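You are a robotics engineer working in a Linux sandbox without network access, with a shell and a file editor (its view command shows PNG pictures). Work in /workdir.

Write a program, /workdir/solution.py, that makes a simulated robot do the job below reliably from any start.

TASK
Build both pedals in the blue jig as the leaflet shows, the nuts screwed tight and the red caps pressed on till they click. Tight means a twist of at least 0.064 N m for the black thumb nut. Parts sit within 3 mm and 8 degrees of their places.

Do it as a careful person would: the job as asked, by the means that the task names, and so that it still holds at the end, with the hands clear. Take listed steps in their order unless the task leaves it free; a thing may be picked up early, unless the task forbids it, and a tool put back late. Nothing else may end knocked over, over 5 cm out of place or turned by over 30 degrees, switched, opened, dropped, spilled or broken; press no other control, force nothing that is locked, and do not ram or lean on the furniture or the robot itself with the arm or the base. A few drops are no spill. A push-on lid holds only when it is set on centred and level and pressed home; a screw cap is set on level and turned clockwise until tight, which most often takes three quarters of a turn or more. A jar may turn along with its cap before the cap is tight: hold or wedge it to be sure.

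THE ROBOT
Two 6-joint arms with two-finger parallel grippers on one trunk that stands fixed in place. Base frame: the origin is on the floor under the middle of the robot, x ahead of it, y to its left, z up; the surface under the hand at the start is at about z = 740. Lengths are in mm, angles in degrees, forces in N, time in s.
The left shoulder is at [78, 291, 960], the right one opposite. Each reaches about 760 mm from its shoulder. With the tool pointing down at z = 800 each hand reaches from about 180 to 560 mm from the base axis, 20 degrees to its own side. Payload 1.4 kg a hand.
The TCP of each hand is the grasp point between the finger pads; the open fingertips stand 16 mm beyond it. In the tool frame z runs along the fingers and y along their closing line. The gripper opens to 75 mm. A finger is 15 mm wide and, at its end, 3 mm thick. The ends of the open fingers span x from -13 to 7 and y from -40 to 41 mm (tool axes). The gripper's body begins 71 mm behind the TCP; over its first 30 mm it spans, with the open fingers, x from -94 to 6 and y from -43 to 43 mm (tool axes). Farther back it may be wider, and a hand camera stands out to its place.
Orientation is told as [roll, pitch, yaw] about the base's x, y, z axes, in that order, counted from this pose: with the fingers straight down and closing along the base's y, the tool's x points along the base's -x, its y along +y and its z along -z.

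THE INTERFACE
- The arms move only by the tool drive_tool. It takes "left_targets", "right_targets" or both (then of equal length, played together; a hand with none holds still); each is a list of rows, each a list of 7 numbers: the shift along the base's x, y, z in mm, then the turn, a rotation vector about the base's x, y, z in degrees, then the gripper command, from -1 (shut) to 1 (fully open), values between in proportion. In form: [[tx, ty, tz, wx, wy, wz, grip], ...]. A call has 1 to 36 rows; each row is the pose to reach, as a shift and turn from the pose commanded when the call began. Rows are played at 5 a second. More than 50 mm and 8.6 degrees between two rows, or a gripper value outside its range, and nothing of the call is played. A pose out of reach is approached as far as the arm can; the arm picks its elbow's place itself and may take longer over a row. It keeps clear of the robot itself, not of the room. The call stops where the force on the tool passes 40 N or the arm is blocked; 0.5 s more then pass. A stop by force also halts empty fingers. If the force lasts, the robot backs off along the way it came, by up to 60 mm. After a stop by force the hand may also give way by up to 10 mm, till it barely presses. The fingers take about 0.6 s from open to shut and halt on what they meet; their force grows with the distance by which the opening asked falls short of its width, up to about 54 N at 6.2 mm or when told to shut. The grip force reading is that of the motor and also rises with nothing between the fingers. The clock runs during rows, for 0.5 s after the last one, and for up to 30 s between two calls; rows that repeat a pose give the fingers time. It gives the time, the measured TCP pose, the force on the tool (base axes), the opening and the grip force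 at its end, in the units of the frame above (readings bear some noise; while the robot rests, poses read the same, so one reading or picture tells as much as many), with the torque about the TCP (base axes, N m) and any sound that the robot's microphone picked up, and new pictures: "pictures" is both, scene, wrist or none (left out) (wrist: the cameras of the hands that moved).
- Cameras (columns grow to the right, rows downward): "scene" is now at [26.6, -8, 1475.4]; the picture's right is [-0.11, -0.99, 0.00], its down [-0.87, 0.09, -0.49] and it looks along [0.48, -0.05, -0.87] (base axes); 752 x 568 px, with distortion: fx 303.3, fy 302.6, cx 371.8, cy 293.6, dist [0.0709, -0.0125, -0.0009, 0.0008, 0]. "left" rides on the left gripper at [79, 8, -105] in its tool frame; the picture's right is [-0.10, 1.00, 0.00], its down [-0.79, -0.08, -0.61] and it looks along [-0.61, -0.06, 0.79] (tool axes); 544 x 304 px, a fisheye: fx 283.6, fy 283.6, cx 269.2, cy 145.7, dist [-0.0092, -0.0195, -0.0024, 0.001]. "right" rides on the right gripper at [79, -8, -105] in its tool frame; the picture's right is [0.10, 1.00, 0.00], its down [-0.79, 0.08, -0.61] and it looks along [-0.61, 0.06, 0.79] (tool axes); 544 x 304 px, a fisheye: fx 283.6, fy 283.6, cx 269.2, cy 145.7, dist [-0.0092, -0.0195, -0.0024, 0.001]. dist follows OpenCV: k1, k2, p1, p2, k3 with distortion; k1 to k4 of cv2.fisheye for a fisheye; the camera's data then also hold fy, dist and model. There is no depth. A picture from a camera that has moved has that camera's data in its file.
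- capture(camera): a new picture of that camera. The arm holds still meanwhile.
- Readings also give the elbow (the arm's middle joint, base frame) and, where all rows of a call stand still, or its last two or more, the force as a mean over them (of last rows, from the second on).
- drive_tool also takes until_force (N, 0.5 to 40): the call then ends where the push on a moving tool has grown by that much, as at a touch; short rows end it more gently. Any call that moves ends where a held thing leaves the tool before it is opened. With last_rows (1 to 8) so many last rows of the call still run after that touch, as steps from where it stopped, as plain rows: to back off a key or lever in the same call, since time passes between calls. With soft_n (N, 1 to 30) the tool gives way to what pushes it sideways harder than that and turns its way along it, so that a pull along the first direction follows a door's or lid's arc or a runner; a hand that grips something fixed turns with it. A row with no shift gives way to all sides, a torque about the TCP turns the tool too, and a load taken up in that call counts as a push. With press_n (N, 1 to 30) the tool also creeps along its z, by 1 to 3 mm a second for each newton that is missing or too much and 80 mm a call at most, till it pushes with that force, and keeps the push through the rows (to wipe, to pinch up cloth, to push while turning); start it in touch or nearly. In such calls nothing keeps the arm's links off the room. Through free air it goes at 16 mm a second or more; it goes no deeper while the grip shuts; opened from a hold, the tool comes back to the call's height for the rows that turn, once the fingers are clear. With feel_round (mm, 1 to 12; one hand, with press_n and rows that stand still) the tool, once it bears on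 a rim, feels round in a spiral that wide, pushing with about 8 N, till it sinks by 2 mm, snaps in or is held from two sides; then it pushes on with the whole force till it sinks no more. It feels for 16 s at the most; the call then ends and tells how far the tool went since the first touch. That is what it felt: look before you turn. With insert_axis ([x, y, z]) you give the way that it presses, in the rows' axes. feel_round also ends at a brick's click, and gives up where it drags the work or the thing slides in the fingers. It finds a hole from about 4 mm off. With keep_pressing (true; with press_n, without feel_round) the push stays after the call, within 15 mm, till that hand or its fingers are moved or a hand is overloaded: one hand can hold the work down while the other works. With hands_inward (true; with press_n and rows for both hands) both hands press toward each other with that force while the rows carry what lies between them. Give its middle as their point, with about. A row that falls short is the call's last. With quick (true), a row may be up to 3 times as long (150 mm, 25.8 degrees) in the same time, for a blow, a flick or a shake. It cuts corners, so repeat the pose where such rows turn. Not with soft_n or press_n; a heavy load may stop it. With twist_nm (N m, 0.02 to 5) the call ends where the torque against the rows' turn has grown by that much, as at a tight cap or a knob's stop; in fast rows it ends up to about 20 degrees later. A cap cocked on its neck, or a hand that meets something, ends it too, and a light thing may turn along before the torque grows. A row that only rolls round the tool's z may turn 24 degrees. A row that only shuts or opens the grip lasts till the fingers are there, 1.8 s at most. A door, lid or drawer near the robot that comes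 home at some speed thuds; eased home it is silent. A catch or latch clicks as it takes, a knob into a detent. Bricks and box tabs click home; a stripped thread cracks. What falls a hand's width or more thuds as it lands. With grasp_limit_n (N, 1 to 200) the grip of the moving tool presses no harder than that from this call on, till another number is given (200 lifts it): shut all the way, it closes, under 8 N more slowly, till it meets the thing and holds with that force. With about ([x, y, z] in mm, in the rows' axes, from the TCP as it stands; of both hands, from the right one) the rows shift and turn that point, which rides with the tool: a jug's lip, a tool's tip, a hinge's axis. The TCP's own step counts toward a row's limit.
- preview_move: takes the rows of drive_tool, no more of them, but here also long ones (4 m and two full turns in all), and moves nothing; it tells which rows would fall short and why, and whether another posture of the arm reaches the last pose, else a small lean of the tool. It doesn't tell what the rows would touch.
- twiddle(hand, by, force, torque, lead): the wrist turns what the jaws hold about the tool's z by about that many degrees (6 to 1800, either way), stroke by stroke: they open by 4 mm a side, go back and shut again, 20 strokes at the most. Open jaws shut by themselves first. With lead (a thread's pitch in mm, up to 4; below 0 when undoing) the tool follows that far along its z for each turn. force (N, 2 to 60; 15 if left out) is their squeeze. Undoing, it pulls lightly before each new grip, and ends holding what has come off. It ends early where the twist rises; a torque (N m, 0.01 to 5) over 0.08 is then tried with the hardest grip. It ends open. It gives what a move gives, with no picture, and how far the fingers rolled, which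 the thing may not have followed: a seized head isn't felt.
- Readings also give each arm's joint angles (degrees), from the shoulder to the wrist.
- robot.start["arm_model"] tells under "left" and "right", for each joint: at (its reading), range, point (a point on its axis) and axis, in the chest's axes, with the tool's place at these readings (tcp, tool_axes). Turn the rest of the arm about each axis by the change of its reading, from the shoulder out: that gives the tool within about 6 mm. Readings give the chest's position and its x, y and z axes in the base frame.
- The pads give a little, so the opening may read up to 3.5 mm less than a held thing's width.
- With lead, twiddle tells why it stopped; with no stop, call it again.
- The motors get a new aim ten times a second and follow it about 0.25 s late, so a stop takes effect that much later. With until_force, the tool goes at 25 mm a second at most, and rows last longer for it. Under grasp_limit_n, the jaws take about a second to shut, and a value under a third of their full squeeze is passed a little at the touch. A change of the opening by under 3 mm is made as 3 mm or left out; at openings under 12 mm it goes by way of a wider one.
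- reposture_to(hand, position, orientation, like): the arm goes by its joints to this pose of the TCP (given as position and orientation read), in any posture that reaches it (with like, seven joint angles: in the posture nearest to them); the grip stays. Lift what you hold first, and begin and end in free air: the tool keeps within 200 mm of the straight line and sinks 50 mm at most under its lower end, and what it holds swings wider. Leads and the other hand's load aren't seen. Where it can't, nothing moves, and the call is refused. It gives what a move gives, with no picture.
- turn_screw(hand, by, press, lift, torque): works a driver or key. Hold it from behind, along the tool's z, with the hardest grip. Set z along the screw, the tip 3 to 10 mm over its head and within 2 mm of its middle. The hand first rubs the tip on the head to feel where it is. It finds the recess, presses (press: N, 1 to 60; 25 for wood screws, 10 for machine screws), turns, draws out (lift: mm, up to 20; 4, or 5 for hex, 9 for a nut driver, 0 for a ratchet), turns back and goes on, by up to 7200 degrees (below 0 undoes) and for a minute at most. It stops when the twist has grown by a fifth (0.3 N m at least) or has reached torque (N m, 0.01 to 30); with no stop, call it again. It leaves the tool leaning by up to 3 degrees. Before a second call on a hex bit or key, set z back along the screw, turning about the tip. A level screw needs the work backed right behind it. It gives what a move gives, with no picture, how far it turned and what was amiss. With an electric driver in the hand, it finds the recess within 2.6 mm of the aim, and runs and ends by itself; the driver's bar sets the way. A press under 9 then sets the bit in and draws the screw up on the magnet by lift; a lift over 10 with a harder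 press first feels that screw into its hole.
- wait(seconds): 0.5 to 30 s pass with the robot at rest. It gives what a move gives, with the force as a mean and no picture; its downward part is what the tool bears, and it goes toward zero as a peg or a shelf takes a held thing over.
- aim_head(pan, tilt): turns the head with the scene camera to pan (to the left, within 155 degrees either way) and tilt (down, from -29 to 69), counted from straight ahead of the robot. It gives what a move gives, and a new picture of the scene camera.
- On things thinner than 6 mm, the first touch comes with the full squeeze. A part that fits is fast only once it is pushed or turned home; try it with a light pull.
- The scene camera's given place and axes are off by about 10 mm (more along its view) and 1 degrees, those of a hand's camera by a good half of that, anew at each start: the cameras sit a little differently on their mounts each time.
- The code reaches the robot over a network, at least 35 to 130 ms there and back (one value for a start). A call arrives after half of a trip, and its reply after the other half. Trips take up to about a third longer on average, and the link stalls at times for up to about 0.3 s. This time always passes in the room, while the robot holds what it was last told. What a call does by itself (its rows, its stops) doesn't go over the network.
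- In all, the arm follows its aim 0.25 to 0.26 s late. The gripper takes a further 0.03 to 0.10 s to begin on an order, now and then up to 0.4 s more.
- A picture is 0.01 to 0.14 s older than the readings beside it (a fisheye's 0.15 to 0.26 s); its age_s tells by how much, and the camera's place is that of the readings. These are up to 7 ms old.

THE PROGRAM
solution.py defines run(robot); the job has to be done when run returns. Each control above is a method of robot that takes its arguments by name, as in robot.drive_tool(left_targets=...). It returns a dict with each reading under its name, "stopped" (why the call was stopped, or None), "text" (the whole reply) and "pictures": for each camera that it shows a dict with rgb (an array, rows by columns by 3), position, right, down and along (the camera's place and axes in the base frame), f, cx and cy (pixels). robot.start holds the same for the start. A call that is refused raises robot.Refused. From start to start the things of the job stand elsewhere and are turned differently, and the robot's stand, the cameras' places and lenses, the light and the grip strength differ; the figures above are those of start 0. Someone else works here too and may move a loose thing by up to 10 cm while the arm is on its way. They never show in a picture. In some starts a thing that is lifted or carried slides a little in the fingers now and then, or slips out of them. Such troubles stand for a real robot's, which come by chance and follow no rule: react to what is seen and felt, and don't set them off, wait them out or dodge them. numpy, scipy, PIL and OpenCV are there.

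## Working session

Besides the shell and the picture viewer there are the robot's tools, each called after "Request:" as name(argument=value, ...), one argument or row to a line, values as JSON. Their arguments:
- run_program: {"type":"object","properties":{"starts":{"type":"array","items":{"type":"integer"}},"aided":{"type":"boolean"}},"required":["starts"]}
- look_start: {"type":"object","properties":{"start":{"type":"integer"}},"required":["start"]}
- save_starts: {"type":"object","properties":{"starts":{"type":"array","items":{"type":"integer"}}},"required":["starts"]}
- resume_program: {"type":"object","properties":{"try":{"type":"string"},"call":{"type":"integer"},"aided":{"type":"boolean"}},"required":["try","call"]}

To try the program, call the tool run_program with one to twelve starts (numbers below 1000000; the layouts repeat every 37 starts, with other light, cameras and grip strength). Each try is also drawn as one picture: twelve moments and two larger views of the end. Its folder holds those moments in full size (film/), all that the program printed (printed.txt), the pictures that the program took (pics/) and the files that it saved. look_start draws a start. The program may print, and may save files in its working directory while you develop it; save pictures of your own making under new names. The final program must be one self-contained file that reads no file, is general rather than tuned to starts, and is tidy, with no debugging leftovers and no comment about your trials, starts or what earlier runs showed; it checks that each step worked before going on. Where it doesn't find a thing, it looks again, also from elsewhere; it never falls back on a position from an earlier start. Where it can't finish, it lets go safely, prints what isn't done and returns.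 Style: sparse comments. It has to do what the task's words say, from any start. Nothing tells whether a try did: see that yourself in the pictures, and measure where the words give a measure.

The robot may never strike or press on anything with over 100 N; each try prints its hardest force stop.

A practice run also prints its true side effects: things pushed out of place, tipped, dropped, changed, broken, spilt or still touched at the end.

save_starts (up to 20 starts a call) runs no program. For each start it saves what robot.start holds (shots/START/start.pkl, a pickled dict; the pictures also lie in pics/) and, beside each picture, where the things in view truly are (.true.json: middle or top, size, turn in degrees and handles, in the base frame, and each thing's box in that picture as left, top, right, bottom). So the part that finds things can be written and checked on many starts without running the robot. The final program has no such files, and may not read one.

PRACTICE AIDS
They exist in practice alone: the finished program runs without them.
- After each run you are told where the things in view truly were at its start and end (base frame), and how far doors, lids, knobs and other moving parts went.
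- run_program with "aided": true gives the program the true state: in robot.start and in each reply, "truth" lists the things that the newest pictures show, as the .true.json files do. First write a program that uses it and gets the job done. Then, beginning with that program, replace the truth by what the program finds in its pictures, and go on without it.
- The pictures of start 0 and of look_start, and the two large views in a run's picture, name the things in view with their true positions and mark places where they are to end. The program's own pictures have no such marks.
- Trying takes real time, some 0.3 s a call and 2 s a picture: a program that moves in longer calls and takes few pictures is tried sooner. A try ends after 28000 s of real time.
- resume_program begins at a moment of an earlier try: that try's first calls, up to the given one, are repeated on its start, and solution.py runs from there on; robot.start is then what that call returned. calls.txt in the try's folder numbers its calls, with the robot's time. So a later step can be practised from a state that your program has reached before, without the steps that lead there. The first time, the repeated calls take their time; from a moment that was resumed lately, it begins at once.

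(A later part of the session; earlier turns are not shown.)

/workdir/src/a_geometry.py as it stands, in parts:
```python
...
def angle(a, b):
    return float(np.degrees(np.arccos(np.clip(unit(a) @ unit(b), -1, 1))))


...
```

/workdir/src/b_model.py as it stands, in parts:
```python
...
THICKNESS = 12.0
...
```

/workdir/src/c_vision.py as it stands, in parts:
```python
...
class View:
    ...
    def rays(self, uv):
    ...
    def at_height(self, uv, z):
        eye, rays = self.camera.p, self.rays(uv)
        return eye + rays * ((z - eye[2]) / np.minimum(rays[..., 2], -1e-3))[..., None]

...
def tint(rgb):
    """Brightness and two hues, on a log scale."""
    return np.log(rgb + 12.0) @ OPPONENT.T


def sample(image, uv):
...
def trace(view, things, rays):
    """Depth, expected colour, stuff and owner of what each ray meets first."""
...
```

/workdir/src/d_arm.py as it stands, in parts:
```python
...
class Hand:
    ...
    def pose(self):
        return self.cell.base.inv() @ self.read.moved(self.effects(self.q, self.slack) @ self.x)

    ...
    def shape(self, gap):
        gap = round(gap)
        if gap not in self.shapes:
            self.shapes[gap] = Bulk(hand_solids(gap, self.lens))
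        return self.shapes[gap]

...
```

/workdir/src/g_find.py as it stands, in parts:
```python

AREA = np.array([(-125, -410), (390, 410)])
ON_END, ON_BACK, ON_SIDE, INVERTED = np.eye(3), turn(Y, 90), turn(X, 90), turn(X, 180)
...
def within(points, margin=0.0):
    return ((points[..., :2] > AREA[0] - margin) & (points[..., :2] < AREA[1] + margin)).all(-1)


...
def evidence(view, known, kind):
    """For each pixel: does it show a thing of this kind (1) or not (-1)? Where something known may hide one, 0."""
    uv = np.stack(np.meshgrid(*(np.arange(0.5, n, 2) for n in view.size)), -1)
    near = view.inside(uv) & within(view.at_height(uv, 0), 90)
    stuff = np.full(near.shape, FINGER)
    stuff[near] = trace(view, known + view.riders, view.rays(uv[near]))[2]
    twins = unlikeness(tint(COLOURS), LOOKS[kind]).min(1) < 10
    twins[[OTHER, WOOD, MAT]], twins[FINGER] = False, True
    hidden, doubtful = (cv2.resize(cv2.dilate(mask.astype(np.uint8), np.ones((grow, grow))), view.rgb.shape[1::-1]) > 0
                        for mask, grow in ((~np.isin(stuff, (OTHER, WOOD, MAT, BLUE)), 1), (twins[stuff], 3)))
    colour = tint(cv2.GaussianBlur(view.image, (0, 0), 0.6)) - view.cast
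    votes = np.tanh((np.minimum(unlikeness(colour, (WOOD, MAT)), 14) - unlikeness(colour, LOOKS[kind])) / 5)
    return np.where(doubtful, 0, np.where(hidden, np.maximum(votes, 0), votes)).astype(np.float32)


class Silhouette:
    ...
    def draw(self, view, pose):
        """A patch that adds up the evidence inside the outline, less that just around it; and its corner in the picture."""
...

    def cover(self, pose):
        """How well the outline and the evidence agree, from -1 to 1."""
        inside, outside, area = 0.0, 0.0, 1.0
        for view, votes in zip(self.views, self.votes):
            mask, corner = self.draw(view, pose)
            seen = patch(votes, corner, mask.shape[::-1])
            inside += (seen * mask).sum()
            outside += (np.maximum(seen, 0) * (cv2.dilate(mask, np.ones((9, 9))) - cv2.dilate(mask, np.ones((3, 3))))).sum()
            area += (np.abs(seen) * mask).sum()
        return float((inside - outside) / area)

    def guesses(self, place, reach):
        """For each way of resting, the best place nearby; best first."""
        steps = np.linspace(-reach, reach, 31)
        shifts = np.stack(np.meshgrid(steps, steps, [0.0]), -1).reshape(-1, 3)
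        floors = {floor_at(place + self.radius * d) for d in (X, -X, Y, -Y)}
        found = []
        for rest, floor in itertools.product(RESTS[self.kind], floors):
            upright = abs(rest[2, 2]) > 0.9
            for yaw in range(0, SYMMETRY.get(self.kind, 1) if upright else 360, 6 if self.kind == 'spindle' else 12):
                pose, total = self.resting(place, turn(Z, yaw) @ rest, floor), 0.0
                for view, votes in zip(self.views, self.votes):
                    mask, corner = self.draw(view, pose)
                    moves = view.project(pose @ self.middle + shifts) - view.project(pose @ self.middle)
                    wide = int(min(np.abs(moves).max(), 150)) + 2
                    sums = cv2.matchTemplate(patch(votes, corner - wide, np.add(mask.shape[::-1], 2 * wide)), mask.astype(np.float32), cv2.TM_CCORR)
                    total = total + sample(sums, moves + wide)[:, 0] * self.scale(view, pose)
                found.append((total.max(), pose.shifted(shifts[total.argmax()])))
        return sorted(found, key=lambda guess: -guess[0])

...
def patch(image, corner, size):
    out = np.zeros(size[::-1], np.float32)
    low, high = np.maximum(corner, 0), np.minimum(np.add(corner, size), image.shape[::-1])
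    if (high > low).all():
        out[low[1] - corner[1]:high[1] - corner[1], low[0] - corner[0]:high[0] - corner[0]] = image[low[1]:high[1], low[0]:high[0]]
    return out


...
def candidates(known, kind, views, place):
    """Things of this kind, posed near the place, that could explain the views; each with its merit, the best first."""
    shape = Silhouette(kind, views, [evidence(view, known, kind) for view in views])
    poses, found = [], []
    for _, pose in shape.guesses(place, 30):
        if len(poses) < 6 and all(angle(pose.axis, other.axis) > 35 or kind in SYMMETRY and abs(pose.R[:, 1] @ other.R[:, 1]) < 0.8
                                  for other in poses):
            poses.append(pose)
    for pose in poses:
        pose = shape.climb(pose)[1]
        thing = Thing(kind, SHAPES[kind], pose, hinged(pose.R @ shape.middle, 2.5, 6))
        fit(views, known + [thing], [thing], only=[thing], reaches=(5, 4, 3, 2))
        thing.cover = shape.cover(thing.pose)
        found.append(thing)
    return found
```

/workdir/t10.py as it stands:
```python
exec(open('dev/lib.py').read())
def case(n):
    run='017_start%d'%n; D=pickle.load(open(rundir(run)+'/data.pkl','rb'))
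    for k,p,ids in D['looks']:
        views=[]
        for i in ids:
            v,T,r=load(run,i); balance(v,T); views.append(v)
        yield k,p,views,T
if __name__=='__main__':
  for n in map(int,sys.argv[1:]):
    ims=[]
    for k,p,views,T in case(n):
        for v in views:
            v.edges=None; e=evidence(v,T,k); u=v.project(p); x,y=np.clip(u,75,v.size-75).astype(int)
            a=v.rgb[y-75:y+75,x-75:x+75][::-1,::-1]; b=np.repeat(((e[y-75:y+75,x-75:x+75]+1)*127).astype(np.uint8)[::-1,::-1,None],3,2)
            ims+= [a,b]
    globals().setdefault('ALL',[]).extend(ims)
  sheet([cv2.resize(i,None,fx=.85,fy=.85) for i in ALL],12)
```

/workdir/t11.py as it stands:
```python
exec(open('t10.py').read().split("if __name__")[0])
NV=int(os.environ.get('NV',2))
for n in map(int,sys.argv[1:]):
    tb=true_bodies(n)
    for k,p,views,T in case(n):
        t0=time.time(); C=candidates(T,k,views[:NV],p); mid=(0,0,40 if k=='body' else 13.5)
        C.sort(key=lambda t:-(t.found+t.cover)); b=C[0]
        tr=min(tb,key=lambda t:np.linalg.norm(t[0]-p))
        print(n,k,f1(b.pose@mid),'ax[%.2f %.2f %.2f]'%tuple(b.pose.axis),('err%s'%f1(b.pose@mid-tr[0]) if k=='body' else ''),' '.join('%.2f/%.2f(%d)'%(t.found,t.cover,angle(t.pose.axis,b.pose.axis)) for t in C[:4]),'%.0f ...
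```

View /workdir/pics/a.png

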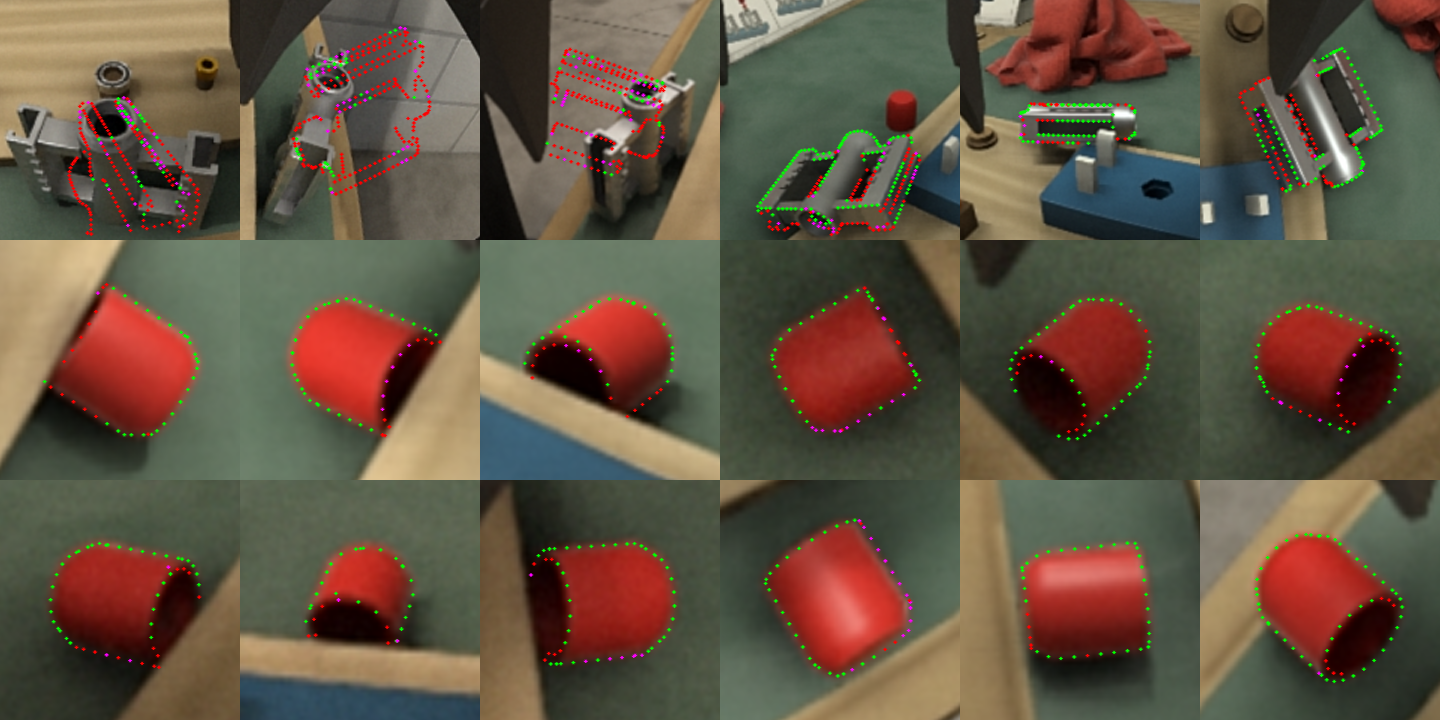

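```bash
cd /workdir; export OMP_NUM_THREADS=1; python3 - <<'E'
p='/workdir/src/g_find.py'; s=open(p).read()
s=s.replace("near = view.inside(uv) & within(view.at_height(uv, 0), 90)","ground = view.at_height(uv, -THICKNESS)\n    near = view.inside(uv) & within(ground, 110) & (ground[..., 0] > AREA[0, 0] + 3)")
s=s.replace("AREA = np.array([(-125, -410), (390, 410)])","AREA = np.array([(-115, -410), (390, 410)])")
a=s.index("    def cover(self"); b=s.index("    def guesses(self")
s=s[:a]+'''    def merit(self, known, thing):
        """How well the thing's edges, outline and shading agree with the views."""
        inside, outside, area, misses = 0.0, 0.0, 1.0, [np.zeros(1)]
        for view, votes in zip(self.views, self.votes):
            mask, corner = self.draw(view, thing.pose)
            seen = patch(votes, corner, mask.shape[::-1])
            inside += (seen * mask).sum()
            outside += (np.maximum(seen, 0) * (cv2.dilate(mask, np.ones((9, 9))) - cv2.dilate(mask, np.ones((3, 3))))).sum()
            area += (np.abs(seen) * mask).sum()
            uv = np.argwhere(cv2.erode(mask, np.ones((3, 3))))[::3, ::-1] + corner
            uv = uv[view.inside(uv)]
            _, colour, _, owner = trace(view, [thing] + known + view.riders, view.rays(uv))
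            miss = (tint(sample(view.image, uv)) - tint(colour))[owner == 0, 0]
            misses += [miss - np.median(miss)] if len(miss) else []
        thing.parts = thing.found, (inside - outside) / area, np.minimum(np.concatenate(misses) ** 2, 1).mean() #DEV
        return thing.found + 0.6 * (inside - outside) / area - 2 * np.minimum(np.concatenate(misses) ** 2, 1).mean()

'''+s[b:]
s=s.replace('''        thing.cover = shape.cover(thing.pose)
        found.append(thing)
    return found''','''        found.append((shape.merit(known, thing), thing))
    return sorted(found, key=lambda pair: -pair[0])''')
s=s.replace("    for _, pose in shape.guesses(place, 30):\n        if len(poses) < 6","    for _, pose in shape.guesses(place, 30):\n        if len(poses) < 7")
open(p,'w').write(s)
p='/workdir/t11.py'; s=open(p).read()
s=s.replace("C.sort(key=lambda t:-(t.found+t.cover)); b=C[0]","b=C[0][1]; riv=[(m,t) for m,t in C if angle(t.pose.axis,b.pose.axis)>25][0]")
s=s.replace("' '.join('%.2f/%.2f(%d)'%(t.found,t.cover,angle(t.pose.axis,b.pose.axis)) for t in C[:4])","'%.2f/%.2f/%.2f'%b.parts,'lead %.2f'%(C[0][0]-riv[0]),'%.2f/%.2f/%.2f(%d)'%(*riv[1].parts,angle(riv[1].pose.axis,b.pose.axis))")
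s=s.replace("'ax[%.2f %.2f %.2f]'","'ax[%.1f %.1f %.1f]'")
open(p,'w').write(s)
E
(python3 t11.py 3 8 10 11 14 > o1.txt 2>&1 & python3 t11.py 15 16 25 32 0 > o2.txt 2>&1; wait); cat o1.txt o2.txt | grep -v 'cap.* 1.0\] .*lead 0.[3-9]'
```

```text
3 body [264.6 34.6 0.4] ax[1.0 -0.0 -0.0] err[0.6 -0.4 -0.6] 0.55/0.66/0.19 lead 0.10 0.49/0.61/0.20(179) 2s
3 body [-67.7 -41.9 28.0] ax[-0.0 0.0 1.0] err[0.3 0.1 0.0] 0.56/0.82/0.13 lead 0.21 0.44/0.79/0.16(179) 3s
8 body [263.9 228.9 3.4] ax[0.8 0.5 -0.1] err[-0.1 0.9 -0.6] 0.43/0.59/0.14 lead 0.15 0.41/0.52/0.18(179) 2s
8 body [115.9 -339.6 28.2] ax[-0.0 -0.0 1.0] err[-0.1 0.4 0.2] 0.59/0.67/0.20 lead 0.21 0.48/0.64/0.23(179) 3s
8 cap [231.6 -28.0 -0.2] ax[1.0 -0.0 -0.0]  0.77/0.75/0.08 lead 0.23 0.66/0.71/0.12(175) 1s
10 body [142.3 249.4 20.0] ax[-0.8 0.6 0.2] err[0.3 0.4 0.0] 0.47/0.71/0.07 lead 0.05 0.43/0.68/0.07(179) 2s
10 cap [245.5 97.6 -0.1] ax[1.0 0.0 -0.0]  0.67/0.86/0.03 lead 0.13 0.81/0.71/0.13(87) 1s
10 body [30.1 -347.7 28.2] ax[-0.0 -0.0 1.0] err[0.1 0.3 0.2] 0.61/0.65/0.12 lead 0.24 0.48/0.60/0.16(179) 3s
11 body [281.1 19.8 0.1] ax[1.0 -0.1 -0.0] err[0.1 -0.2 -0.9] 0.59/0.67/0.13 lead 0.33 0.32/0.68/0.17(176) 2s
11 body [20.1 -330.7 28.2] ax[-0.0 -0.0 1.0] err[0.1 0.3 0.2] 0.61/0.78/0.19 lead 0.19 0.51/0.74/0.22(179) 3s
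11 cap [-84.3 -134.9 1.6] ax[-0.0 0.0 1.0]  0.88/0.83/0.19 lead 0.23 0.55/0.76/0.11(103) 1s
14 body [266.4 273.4 3.8] ax[0.9 0.5 -0.1] err[0.4 0.4 -1.2] 0.42/0.50/0.18 lead 0.13 0.39/0.41/0.20(179) 3s
14 body [242.4 -206.1 30.4] ax[0.1 0.1 1.0] err[-0.6 -0.1 -0.6] 0.56/0.46/0.10 lead 0.16 0.45/0.40/0.11(179) 3s
14 cap [15.9 -339.3 1.3] ax[-0.0 -1.0 -0.0]  0.66/0.88/0.07 lead 0.20 0.59/0.74/0.09(85) 1s
15 body [215.9 143.4 14.3] ax[0.3 -0.9 0.0] err[-0.1 0.4 0.3] 0.58/0.83/0.14 lead 0.38 0.33/0.88/0.22(173) 2s
15 body [145.5 -359.1 4.2] ax[-0.5 -0.9 -0.1] err[-0.5 -0.1 0.2] 0.47/0.27/0.19 lead 0.03 0.44/0.25/0.18(179) 2s
16 body [215.8 274.2 39.9] ax[-0.0 0.0 1.0] err[-0.2 0.2 -0.1] 0.60/0.60/0.06 lead 0.14 0.52/0.54/0.07(179) 3s
16 body [33.8 -373.4 12.0] ax[-0.2 -0.9 0.3] err[-0.2 -0.4 -0.0] 0.64/0.78/0.16 lead 0.17 0.56/0.75/0.20(179) 3s
25 body [237.7 182.6 30.9] ax[0.1 -0.1 1.0] err[-0.3 -0.4 -0.1] 0.52/0.66/0.09 lead 0.13 0.43/0.60/0.09(179) 2s
25 cap [235.6 80.5 0.0] ax[1.0 -0.1 -0.0]  0.71/0.62/0.11 lead 0.22 0.70/0.63/0.21(172) 1s
25 body [269.8 -167.5 1.4] ax[1.0 0.1 -0.0] err[-0.2 -0.5 0.4] 0.60/0.61/0.22 lead 0.10 0.54/0.58/0.24(179) 2s
32 body [215.5 272.7 40.1] ax[-0.0 0.0 1.0] err[-0.5 -0.3 0.1] 0.64/0.59/0.06 lead 0.17 0.53/0.51/0.06(179) 2s
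32 body [167.1 -253.9 39.8] ax[0.0 0.0 1.0] err[0.1 0.1 -0.2] 0.62/0.23/0.08 lead 0.17 0.53/0.20/0.11(179) 2s
32 cap [-60.5 -175.3 1.1] ax[-1.0 0.0 -0.0]  0.77/0.84/0.07 lead 0.38 0.48/0.63/0.05(112) 1s
0 body [180.0 215.1 44.2] ax[-0.0 0.0 1.0] err[-0.0 0.1 0.2] 0.64/0.40/0.12 lead 0.12 0.58/0.38/0.14(179) 3s
0 cap [164.9 300.0 12.6] ax[-0.0 0.0 1.0]  0.79/0.77/0.17 lead 0.28 0.61/0.73/0.20(49) 1s
0 body [48.1 -181.9 40.0] ax[-0.0 0.0 1.0] err[0.1 0.1 0.0] 0.55/0.38/0.14 lead 0.21 0.42/0.37/0.18(178) 2s
0 cap [-76.6 -259.7 0.3] ax[-1.0 0.0 -0.1]  0.81/0.91/0.10 lead 0.19 0.63/0.92/0.10(176) 1s
```

```bash
cd /workdir; grep -h checkpoint runs/017_*/log.txt; ls -l --time-style=full-iso runs/017_start*/film.png runs/017_start*/look_000.pkl | awk '{print $7,$9}' | cut -c1-8,19- | paste - - | head -12; grep -h '^  #' runs/017_*/log.txt | awk '{print $4}' | sort -n | awk '{a[NR]=$1} END{print a[1],a[2],a[3],a[int(NR/10)],a[int(NR/2)]}'; grep -h '^  #' runs/017_*/log.txt | awk '$4<0.7' | head
```

```text
== checkpoint 36 t 102 real 314
== checkpoint 35 t 94 real 267
== checkpoint 37 t 103 real 280
== checkpoint 37 t 112 real 231
== checkpoint 35 t 99 real 292
== checkpoint 36 t 108 real 301
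== checkpoint 35 t 96 real 224
== checkpoint 38 t 116 real 335
== checkpoint 35 t 99 real 226
== checkpoint 35 t 104 real 215
00:00:00 runs/017_start0/film.png	05:49:35 runs/017_start0/look_000.pkl
00:00:00 runs/017_start10/film.png	05:51:24 runs/017_start10/look_000.pkl
00:00:00 runs/017_start11/film.png	05:51:44 runs/017_start11/look_000.pkl
00:00:00 runs/017_start14/film.png	05:54:06 runs/017_start14/look_000.pkl
00:00:00 runs/017_start15/film.png	05:49:08 runs/017_start15/look_000.pkl
00:00:00 runs/017_start16/film.png	05:51:45 runs/017_start16/look_000.pkl
00:00:00 runs/017_start2/film.png	05:49:10 runs/017_start2/look_000.pkl
00:00:00 runs/017_start25/film.png	05:53:23 runs/017_start25/look_000.pkl
00:00:00 runs/017_start3/film.png	05:49:23 runs/017_start3/look_000.pkl
00:00:00 runs/017_start32/film.png	05:53:29 runs/017_start32/look_000.pkl
00:00:00 runs/017_start7/film.png	05:51:49 runs/017_start7/look_000.pkl
00:00:00 runs/017_start8/film.png	05:54:32 runs/017_start8/look_000.pkl
0.57 0.62 0.63 0.76 0.87
  #10 r 512 0.69 e[-0.7 -0.2 -1.2][0.2 0.1 -0.0]
  #3 l 374 0.68 e[-0.7 -0.9 -1.9][0.9 -0.1 0.3]
  #10 r 510 0.57 e[-1.1 0.6 -1.0][0.0 -0.0 0.0]
  #7 r 294 0.63 e[-0.2 2.3 -1.1][0.4 0.3 0.3]
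  #8 r 517 0.67 e[-0.5 2.6 -2.1][0.9 -0.3 -0.3]
  #10 r 433 0.62 e[2.0 3.5 0.4][0.8 0.1 -0.1]
```

```bash
cd /workdir && ls -la . src dev && wc -l src/*.py dev/*.py && cat mk.sh && cat src/a_geometry.py src/b_model.py
```

```text
.:
total 200
drwxr-xr-x 10 agent agent  4096 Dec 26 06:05 .
drwxr-xr-x 22 root  root   4096 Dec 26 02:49 ..
drwxr-xr-x  2 agent agent  4096 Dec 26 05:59 __pycache__
drwxr-xr-x  3 agent agent  4096 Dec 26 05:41 bak
drwxr-xr-x  2 agent agent  4096 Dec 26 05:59 dev
-rwxr-xr-x  1 agent agent   464 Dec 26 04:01 mk.sh
-rw-r--r--  1 agent agent   983 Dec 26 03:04 mont.py
-rw-r--r--  1 agent agent  2005 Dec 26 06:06 o1.txt
-rw-r--r--  1 agent agent  2021 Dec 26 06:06 o2.txt
drwxr-xr-x  2 agent agent  4096 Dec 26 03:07 pics
drwxr-xr-x 38 agent agent  4096 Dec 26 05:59 runs
drwxr-xr-x 39 agent agent  4096 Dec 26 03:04 shots
-rw-r--r--  1 agent agent 77475 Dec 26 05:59 solution.py
drwxr-xr-x  2 agent agent  4096 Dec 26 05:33 src
drwxr-xr-x  3 agent agent  4096 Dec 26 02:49 start0
-rw-r--r--  1 agent agent   853 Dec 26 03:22 sv.py
-rw-r--r--  1 agent agent   767 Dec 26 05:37 t1.py
-rw-r--r--  1 agent agent   771 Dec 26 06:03 t10.py
-rw-r--r--  1 agent agent   689 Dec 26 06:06 t11.py
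-rw-r--r--  1 agent agent   580 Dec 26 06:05 t12.py
-rw-r--r--  1 agent agent  2420 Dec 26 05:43 t2.py
-rw-r--r--  1 agent agent   816 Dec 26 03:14 t3.py
-rw-r--r--  1 agent agent   647 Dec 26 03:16 t4.py
-rw-r--r--  1 agent agent  1358 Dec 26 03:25 t5.py
-rw-r--r--  1 agent agent   657 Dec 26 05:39 t6.py
-rw-r--r--  1 agent agent  1197 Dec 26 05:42 t7.py
-rw-r--r--  1 agent agent  1667 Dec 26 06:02 t8.py
-rw-r--r--  1 agent agent  1152 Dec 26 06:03 t9.py
-rw-r--r--  1 agent agent   612 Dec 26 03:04 tab.py
-rw-r--r--  1 agent agent   680 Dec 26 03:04 tab2.py
-rw-r--r--  1 agent agent   673 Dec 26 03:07 v.py

dev:
total 128
drwxr-xr-x  2 agent agent  4096 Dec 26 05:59 .
drwxr-xr-x 10 agent agent  4096 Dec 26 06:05 ..
-rw-r--r--  1 agent agent  1419 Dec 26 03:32 D.pkl
-rw-r--r--  1 agent agent  3012 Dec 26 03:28 ba.py
-rw-r--r--  1 agent agent  1605 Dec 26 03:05 base.py
-rw-r--r--  1 agent agent  6004 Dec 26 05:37 caps.pkl
-rw-r--r--  1 agent agent  1430 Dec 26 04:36 colstat.py
-rw-r--r--  1 agent agent  3631 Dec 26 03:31 dims.py
-rw-r--r--  1 agent agent  1733 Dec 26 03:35 errm.py
-rw-r--r--  1 agent agent  5513 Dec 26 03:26 fingerba.py
-rw-r--r--  1 agent agent  3305 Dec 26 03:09 geo.py
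-rw-r--r--  1 agent agent  3557 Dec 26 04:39 hooks.py
-rw-r--r--  1 agent agent   250 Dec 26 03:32 lens.pkl
-rw-r--r--  1 agent agent  3184 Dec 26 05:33 lib.py
-rw-r--r--  1 agent agent  4858 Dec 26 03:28 model0.py
-rw-r--r--  1 agent agent  6349 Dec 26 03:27 mounts.pkl
-rw-r--r--  1 agent agent 12413 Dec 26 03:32 poses.pkl
-rw-r--r--  1 agent agent   878 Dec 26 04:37 resid.py
-rw-r--r--  1 agent agent  1100 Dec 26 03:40 small.py
-rw-r--r--  1 agent agent  4040 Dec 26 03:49 x1.py
-rw-r--r--  1 agent agent  1422 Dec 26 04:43 x2.py
-rw-r--r--  1 agent agent  2930 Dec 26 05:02 x3.py
-rw-r--r--  1 agent agent  1508 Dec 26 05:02 x3b.py
-rw-r--r--  1 agent agent  1207 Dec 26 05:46 x4.py
-rw-r--r--  1 agent agent   842 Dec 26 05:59 x5.py

src:
total 100
drwxr-xr-x  2 agent agent  4096 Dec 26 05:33 .
drwxr-xr-x 10 agent agent  4096 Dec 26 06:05 ..
-rw-r--r--  1 agent agent  9562 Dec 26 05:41 a_geometry.py
-rw-r--r--  1 agent agent  6437 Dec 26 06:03 b_model.py
-rw-r--r--  1 agent agent 15603 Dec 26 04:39 c_vision.py
-rw-r--r--  1 agent agent 10939 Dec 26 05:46 d_arm.py
-rw-r--r--  1 agent agent 11266 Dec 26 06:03 e_plan.py
-rw-r--r--  1 agent agent  4285 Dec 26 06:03 f_cell.py
-rw-r--r--  1 agent agent 13460 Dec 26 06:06 g_find.py
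-rw-r--r--  1 agent agent  4303 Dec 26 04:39 h_work.py
   242 src/a_geometry.py
   126 src/b_model.py
   309 src/c_vision.py
   227 src/d_arm.py
   218 src/e_plan.py
    84 src/f_cell.py
   237 src/g_find.py
    98 src/h_work.py
    52 dev/ba.py
    29 dev/base.py
    25 dev/colstat.py
    53 dev/dims.py
    27 dev/errm.py
    93 dev/fingerba.py
    65 dev/geo.py
    58 dev/hooks.py
    54 dev/lib.py
    75 dev/model0.py
    18 dev/resid.py
    16 dev/small.py
    65 dev/x1.py
    24 dev/x2.py
    51 dev/x3.py
    27 dev/x3b.py
    23 dev/x4.py
    16 dev/x5.py
  2312 total
#!/bin/bash
# mk.sh [dev|final] [main file] [state file]
cd /workdir
if [ "$1" = final ]; then cat src/[a-z]_*.py | grep -v '#DEV' > solution.py
else cat src/[a-y]_*.py dev/hooks.py ${2:-src/z_run.py} > solution.py
 if [ -n "$3" ]; then python3 -c "import zlib,base64,sys; print('STATE=%r'%base64.b64encode(zlib.compress(open('$3','rb').read())))" >> solution.py; else echo "STATE=None" >> solution.py; fi
fi
python3 -m py_compile solution.py && wc -l solution.py
import functools
import itertools

import cv2
import numpy as np
from scipy.spatial import ConvexHull

X, Y, Z = np.eye(3)


def unit(v):
    return v / (np.linalg.norm(v, axis=-1, keepdims=True) + 1e-12)


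def rot(w):
    return cv2.Rodrigues(np.asarray(w, float))[0]


def rotvec(R):
    w = np.array([R[2, 1] - R[1, 2], R[0, 2] - R[2, 0], R[1, 0] - R[0, 1]]) / 2
    s, c = np.linalg.norm(w), (np.trace(R) - 1) / 2
    if c < -0.99:
        return cv2.Rodrigues(np.ascontiguousarray(R))[0].ravel()
    return w if s < 1e-9 else w * np.arctan2(s, c) / s


def turn(axis, degrees):
    return rot(np.asarray(axis, float) * np.radians(degrees))


def angle(a, b):
    return float(np.degrees(np.arccos(np.clip(unit(a) @ unit(b), -1, 1))))


def wrap(degrees, period=360):
    return (degrees + period / 2) % period - period / 2


def swing(a, b):
    """The shortest rotation that takes direction a to direction b."""
    return turn(unit(np.cross(a, b)), angle(a, b))


def square(R):
    u, _, v = np.linalg.svd(R)
    return u @ v


def spread(shift, degrees):
    """Covariance of a pose from standard deviations in mm and degrees."""
    return np.diag(np.r_[np.broadcast_to(shift, 3), np.radians(np.broadcast_to(degrees, 3))] ** 2)


def lever(r):
    """Maps a small motion (shift, turn) about one point to that about a point r away."""
    A = np.eye(6)
    A[:3, 3:] = [[0, r[2], -r[1]], [-r[2], 0, r[0]], [r[1], -r[0], 0]]
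    return A


def hinged(r, shift, degrees):
    """Covariance of a pose that turns about a point r away from its origin."""
    return lever(-r) @ spread(shift, degrees) @ lever(-r).T


def both(R):
    return np.kron(np.eye(2), R)


class Pose:
    def __init__(self, p=(0, 0, 0), R=None):
        self.p = np.array(p, float)
        self.R = np.eye(3) if R is None else R

    def __matmul__(self, other):
        if isinstance(other, Pose):
            return Pose(self.p + self.R @ other.p, self.R @ other.R)
        return np.asarray(other, float) @ self.R.T + self.p

    def inv(self):
        return Pose(-self.p @ self.R, self.R.T)

    def local(self, points):
        return (points - self.p) @ self.R

    def moved(self, x):
        return Pose(self.p + x[:3], rot(x[3:]) @ self.R)

    def shifted(self, d):
        return Pose(self.p + d, self.R)

    def turned(self, R, about):
        return Pose(about + R @ (self.p - about), R @ self.R)

    def minus(self, other):
        return np.r_[self.p - other.p, rotvec(self.R @ other.R.T)]

    @property
    def axis(self):
        return self.R[:, 2]

    @property
    def yaw(self):
        return float(np.degrees(np.arctan2(self.R[1, 0] - self.R[0, 1], self.R[0, 0] + self.R[1, 1])))


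class Block:
    """A convex solid, given by its corners."""

    def __init__(self, corners, stuff, seen=True):
        self.corners = np.array(corners, float)
        self.stuff, self.seen = stuff, seen
        hull = ConvexHull(self.corners)
        eq = hull.equations
        self.planes = eq[np.unique(np.round(eq, 4) + 0.0, axis=0, return_index=True)[1]]
        edges = {}
        for i, (face, around) in enumerate(zip(hull.simplices, hull.neighbors)):
            for k, j in enumerate(around):
                if eq[i, :3] @ eq[j, :3] < 0.9999:
                    edges[tuple(sorted(np.delete(face, k)))] = (eq[i], eq[j])
        order = sorted(edges)
        self.ends = self.corners[np.array(order)]
        self.sides = np.array([edges[e] for e in order])
        self.centre = (self.corners.min(0) + self.corners.max(0)) / 2
        self.radius = np.linalg.norm(self.corners - self.centre, axis=1).max()
        self.outlines = {}

    def outline(self, eye, step):
        if step not in self.outlines:
            span = self.ends[:, 1] - self.ends[:, 0]
            count = np.maximum(1, np.linalg.norm(span, axis=1) / step + 0.13).astype(int)
            edge = np.repeat(np.arange(len(count)), count)
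            t = np.concatenate([(np.arange(n) + 0.5) / n for n in count])
            self.outlines[step] = self.ends[edge, 0] + span[edge] * t[:, None], unit(span)[edge], edge
        points, tangents, edge = self.outlines[step]
        return points, tangents, ((self.sides @ np.r_[eye, 1]).max(1) > 0)[edge]

    def cast(self, eye, rays):
        slope = rays @ self.planes[:, :3].T
        slope[np.abs(slope) < 1e-12] = 1e-12
        t = -(self.planes @ np.r_[eye, 1]) / slope
        entry = np.where(slope < 0, t, -np.inf)
        face, near = entry.argmax(1), entry.max(1)
        near[(near > np.where(slope > 0, t, np.inf).min(1)) | (near < 0)] = np.inf
        return near, self.planes[face, :3], np.full(len(rays), self.stuff)

    def distance(self, points):
        out = points @ self.planes[:, :3].T + self.planes[:, 3]
        if len(self.planes) == 6:
            return np.where(out.max(1) > 0, np.linalg.norm(np.maximum(out, 0), axis=1), out.max(1))
        return out.max(1)

    def skin(self, step):
        return self.outline(self.centre, step)[0]


def box(x, y, z, stuff, seen=True):
    return Block([(a, b, c) for a in x for b in y for c in z], stuff, seen)


def prism(polygon, z, stuff):
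    return Block([(a, b, c) for a, b in polygon for c in z], stuff)


def hexagon(flats, x=0.0, y=0.0):
    a = np.radians(np.arange(30, 390, 60))
    return np.c_[np.cos(a), np.sin(a)] * flats / np.sqrt(3) + (x, y)


class Turned:
    """A solid of revolution about z. Its profile runs (r, z[, stuff]) from the bottom outward, up and back in."""

    def __init__(self, profile, stuff, at=(0, 0), seen=True):
        self.at = np.array([at[0], at[1], 0.0])
        self.seen = seen
        self.stuffs = np.array([p[2] if len(p) > 2 else stuff for p in profile[:-1]])
        self.profile = np.array([p[:2] for p in profile], float)
        (self.r0, self.z0), (self.r1, self.z1) = self.profile[:-1].T, self.profile[1:].T
        self.normal = unit(np.c_[self.z1 - self.z0, self.r0 - self.r1])
        self.flat = np.abs(self.z1 - self.z0) < 1e-9
        self.slope = (self.r1 - self.r0) / np.where(self.flat, 1, self.z1 - self.z0)
        self.low, self.high = self.profile[:, 1].min(), self.profile[:, 1].max()
        self.width = self.profile[:, 0].max()
        self.centre = self.at + Z * (self.low + self.high) / 2
        self.radius = np.hypot(self.width, (self.high - self.low) / 2)
        self.outlines = {}

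    def outline(self, eye, step):
        if step not in self.outlines:
            rims = self.profile[:-1] if (self.profile[0] == self.profile[-1]).all() else self.profile
            points, tangents = [], []
            for r, z in rims[rims[:, 0] > 0]:
                a = np.linspace(0, 2 * np.pi, 4 * max(2, int(1.6 * r / step + 0.37)), endpoint=False)
                points.append(np.c_[r * np.cos(a), r * np.sin(a), 0 * a + z])
                tangents.append(np.c_[-np.sin(a), np.cos(a), 0 * a])
            count = np.where(self.flat | (self.z1 < self.z0), 0, (self.z1 - self.z0) / step + 0.63).astype(int)
            k = np.repeat(np.arange(len(count)), count)
            t = np.concatenate([(np.arange(n) + 0.5) / max(n, 1) for n in count])
            self.outlines[step] = np.vstack(points), np.vstack(tangents), k, t
        points, tangents, k, t = self.outlines[step]
        e = eye - self.at
        z = self.z0[k] + t * (self.z1 - self.z0)[k]
        r = self.r0[k] + t * (self.r1 - self.r0)[k]
        c = (r + self.slope[k] * (e[2] - z)) / (np.hypot(e[0], e[1]) + 1e-9)
        half = np.arccos(np.clip(c, -1, 1))
        a = np.arctan2(e[1], e[0]) + np.r_[half, -half]
        r, z, s = np.tile(r, 2), np.tile(z, 2), np.tile(self.slope[k], 2)
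        valid = np.r_[np.ones(len(points), bool), np.tile(np.abs(c) < 1, 2)]
        points = np.vstack([points, np.c_[r * np.cos(a), r * np.sin(a), z]])
        tangents = np.vstack([tangents, unit(np.c_[s * np.cos(a), s * np.sin(a), 1 + 0 * a])])
        return points + self.at, tangents, valid

    def cast(self, eye, rays):
        e = eye - self.at
        dx, dy, dz = rays.T[:, :, None]
        r_eye = self.r0 + self.slope * (e[2] - self.z0)
        a = dx * dx + dy * dy - (self.slope * dz) ** 2 + 1e-12
        b = e[0] * dx + e[1] * dy - r_eye * self.slope * dz
        disc = b * b - a * (e[0] ** 2 + e[1] ** 2 - r_eye ** 2)
        t = (-b - np.sign(self.z1 - self.z0) * np.sqrt(np.maximum(disc, 0))) / a
        t = np.where(self.flat, (self.z0 - e[2]) / (dz + 1e-12), t)
        x, y, z = e[0] + t * dx, e[1] + t * dy, e[2] + t * dz
        r = np.hypot(x, y)
        inside = np.where(self.flat, (r - self.r0) * (r - self.r1) <= 0,
                          (disc > 0) & ((z - self.z0) * (z - self.z1) <= 0))
        t = np.where(inside & (t > 0), t, np.inf)
        k, i = t.argmin(1), np.arange(len(rays))
        radial = self.normal[k, 0] / (r[i, k] + 1e-9)
        return t[i, k], np.c_[x[i, k] * radial, y[i, k] * radial, self.normal[k, 1]], self.stuffs[k]

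    def distance(self, points):
        q = points - self.at
        r, z = np.hypot(q[:, 0], q[:, 1])[:, None], q[:, 2:]
        dr, dz = self.r1 - self.r0, self.z1 - self.z0
        t = np.clip(((r - self.r0) * dr + (z - self.z0) * dz) / (dr * dr + dz * dz), 0, 1)
        gap = np.hypot(r - self.r0 - t * dr, z - self.z0 - t * dz).min(1)
        crossed = ((self.z0 > z) != (self.z1 > z)) & (self.r0 + self.slope * (z - self.z0) > r)
        return np.where(crossed.sum(1) % 2 == 1, -gap, gap)

    def skin(self, step):
        sides = [self.outline(self.centre + 1e4 * d, step) for d in (X, Y)]
        return np.vstack([p[ok] for p, _, ok in sides])


# Shapes, in mm. The board's frame starts on its top, in the middle of the row of rings; x points to the jig.
(OTHER, WOOD, MAT, BLUE, SOCKET, WHITE, STAND, GREEN, BRASS, STEEL, MIRROR, ALLOY, DARK, RED, AMBER, BLACK, ROSE,
 MAROON, FINGER) = range(19)
COLOURS = np.array([  # lit from above, and on an upright face
    [(120, 120, 120), (120, 120, 120)],
    [(195, 165, 118), (95, 78, 48)],
    [(102, 120, 95), (70, 84, 64)],
    [(58, 95, 118), (50, 64, 66)],
    [(12, 25, 33), (12, 25, 33)],
    [(225, 218, 195), (135, 126, 110)],
    [(140, 108, 68), (58, 39, 19)],
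    [(36, 105, 52), (22, 62, 32)],
    [(190, 145, 45), (125, 82, 17)],
    [(135, 128, 115), (112, 96, 72)],
    [(95, 92, 86), (72, 66, 56)],
    [(150, 145, 132), (108, 98, 80)],
    [(35, 32, 28), (35, 32, 28)],
    [(190, 44, 36), (155, 33, 26)],
    [(255, 175, 90), (180, 95, 28)],
    [(72, 67, 58), (26, 21, 15)],
    [(170, 45, 45), (170, 45, 45)],
    [(55, 10, 8), (55, 10, 8)],
    [(45, 42, 38), (38, 34, 29)]], float)

TABLE_HEIGHT = 740.0
THICKNESS = 12.0
BOARD_X, BOARD_Y = (-41.7, 216.5), (-314.0, 314.0)
JIG_X, JIG_TOP, SOCKET_Y = 149.8, 20.0, 64.0
STAND_TOP = 10.0
RINGS = {  # place in the row, radius, bore, height, radius of its stand
    'large bearing': (45, 10.6, 6.0, 7.0, 9.0),
    'bush': (100, 6.5, 3.7, 8.0, 5.6),
    'seal': (155, 11.5, 6.1, 4.0, 9.5),
    'small bearing': (210, 8.5, 3.65, 6.0, 7.0),
    'nut': (265, 8.1, 3.55, 11.0, 6.5)}
CHANNEL_Y = 36.9
POST = [(10.75, JIG_TOP), (16.9, JIG_TOP), (16.9, 42), (13.3, 42), (10.75, 37)]


def pillar(radius, top, at):
    return Turned([(0, 0), (radius, 0), (radius, top), (0, top)], STAND, at)


def board_solids():
    outline = [(JIG_X + a * (31.7 - u), b * (124.7 - v)) for a in (1, -1) for b in (1, -1) for u, v in ((0, 3), (3, 0))]
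    solids = [box(BOARD_X, BOARD_Y, (-THICKNESS, 0), WOOD), box((-90, 370), (-365, 365), (-22, -11.2), MAT, False),
              prism(outline, (0, JIG_TOP), BLUE)]
    for s in (1, -1):
        solids.append(prism(hexagon(17.4, JIG_X, s * SOCKET_Y), (JIG_TOP - 0.3, JIG_TOP + 0.02), SOCKET))
        solids += [Block([(JIG_X + a * x, s * SOCKET_Y + b * y, z) for x, z in POST for y in (32, 42)], WHITE)
                   for a in (1, -1) for b in (1, -1)]
        solids += [pillar(ring[4], STAND_TOP, (0, s * ring[0])) for ring in RINGS.values()]
        solids += [box((76.5, 99.5), (s * y - 8, s * y + 8), (0, 18.2), STAND) for y in (165, 220)]
        solids.append(pillar(13.9, 12.9, (102.9, s * 280)))
        solids.append(Turned([(0, 0), (12.8, 0), (12.8, 4), (9.7, 4), (9.7, 9.2), (0, 9.2)], STAND, (179.7, s * 214.8)))
    return solids


def bench_solids():
    """The bench, and the room beside and behind the mat that the hands stay out of."""
    spans = [((-115, 700), (-620, 620), (-60, -THICKNESS)), ((345, 700), (-620, 620), (-60, 45)), ((420, 700), (-620, 620), (-60, 400))]
    for s in (1, -1):
        spans += [((-115, 700), (s * 425, s * 620), (-60, 25)), ((-300, 700), (s * 575, s * 800), (-60, 600))]
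    return [box(*span, OTHER, False) for span in spans]


def ring_solids(kind, stuff, face=None):
    _, r, bore, h, _ = RINGS[kind]
    top = [(r - 1.3, h, face), (bore + 1.3, h)] if face else []
    return [Turned([(bore, 0), (r, 0), (r, h), *top, (bore, h), (bore, 0)], stuff)]


def body_solids():
    solids = [Turned([(10.8, 0), (12.9, 0), (12.9, 9.1), (10.1, 11.7), (10.1, 62.1), (12.9, 64.3), (12.9, 76), (10.4, 76),
                      (10.4, 80), (8.65, 80, DARK), (8.65, 74, DARK), (6.6, 74, DARK), (6.6, 7), (10.8, 7), (10.8, 0)], ALLOY)]
    for s in (1, -1):
        solids += [box((-6.55, 6.55), (s * 10, s * 30.1), z, ALLOY) for z in ((6.8, 12.5), (57.1, 63.1))]
        solids.append(box((-9.65, 9.65), (s * 30.1, s * 33.1), (4, 65.8), ALLOY))
        for a in (1, -1):
            solids.append(box((a * 7.3, a * 9.65), (s * 33.1, s * 40.7), (4, 65.8), ALLOY))
            solids.append(box((a * 5.1, a * 9.65), (s * 40.7, s * 43.15), (4, 65.8), ALLOY))
    return solids + [box((-7.3, 7.3), (s * 33.1, s * 40.7), (14, 65.7), DARK, False) for s in (1, -1)]


SHAPES = {
    'spindle': [prism(hexagon(17.1), (11.3, 20), MIRROR),
                Turned([(0, 0), (6.5, 0), (6.5, 11.3), (0, 11.3)], MIRROR),
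                Turned([(0, 20), (5.85, 20), (5.85, 32), (5, 34), (3.5, 94), (3.5, 111), (3, 111), (3, 120), (0, 120)], MIRROR)],
    'seal': ring_solids('seal', GREEN),
    'large bearing': ring_solids('large bearing', STEEL, DARK),
    'body': body_solids(),
    'small bearing': ring_solids('small bearing', STEEL, ROSE),
    'bush': ring_solids('bush', BRASS),
    'nut': ring_solids('nut', BLACK),
    'cap': [Turned([(0, 25, MAROON), (10.8, 25, MAROON), (10.8, 0), (13, 0), (13, 22), (10, 27), (0, 27)], RED)],
    'reflector': [box((-6.85, 6.85), (-3.3, 3.3), (0, 59.7), AMBER)]}

HOMES = ([(kind, (0, s * ring[0], STAND_TOP)) for kind, ring in RINGS.items() for s in (1, -1)]
         + [('reflector', (88, s * y, 0)) for y in (165, 220) for s in (1, -1)]
         + [('spindle', (102.9, s * 280, 2)) for s in (1, -1)])


def finger_blocks(gap, slack=0.0):
    tip = [(6.3, 0, 14), (6.3, 2.8, 14), (-5.7, -0.15, 14), (-5.7, 2.5, 14)]
    middle = [(6.4, 0, -13.2), (6.4, 7.55, -13.2), (-29.4, 0.6, -13.2), (-29.4, 2.5 + 4 * slack, -13.2)]
    root = [(6.6, 0, -45.2), (6.6, 20.7, -45.2), (-58.9, 2.9, -45.2), (-58.9, 4.5 + 14 * slack, -45.2)]
    blocks = []
    for s in (1, -1):
        blocks += [Block((np.array(corners) + Y * gap / 2) * (1, s, 1), FINGER) for corners in (tip + middle, middle + root)]
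        blocks.append(box((-90, 6.6 + slack), (s * gap / 2, s * (gap / 2 + 24 + slack)), (-61 - 9 * slack, -45.2), FINGER, False))
    return blocks


def finger_solids(gap):
    return finger_blocks(gap) + [box((-94, 6.5), (gap / 2 - 36, gap / 2 + 23), (-69, -57), FINGER, False),
                                 box((-94, 4), (-43, 43), (-101, -70), FINGER, False)]


def hand_solids(gap, lens):
    """The room that a hand takes, in its tool frame."""
    camera = [lens @ (x, y, z) for x in (-13, 13) for y in (-13, 13) for z in (-23, 2)]
    bar = [np.add(end, (0, y, z)) for end in ((0, 0, -110), lens @ (0, 0, -12)) for y in (-6, 6) for z in (-6, 6)]
    return finger_blocks(gap, 1) + [box((-95, 7), (-44, 44), (-101, -69), FINGER), box((-90, 0), (-45, 45), (-270, -101), FINGER),
                                    Block(camera, FINGER), Block(bar, FINGER)]
```

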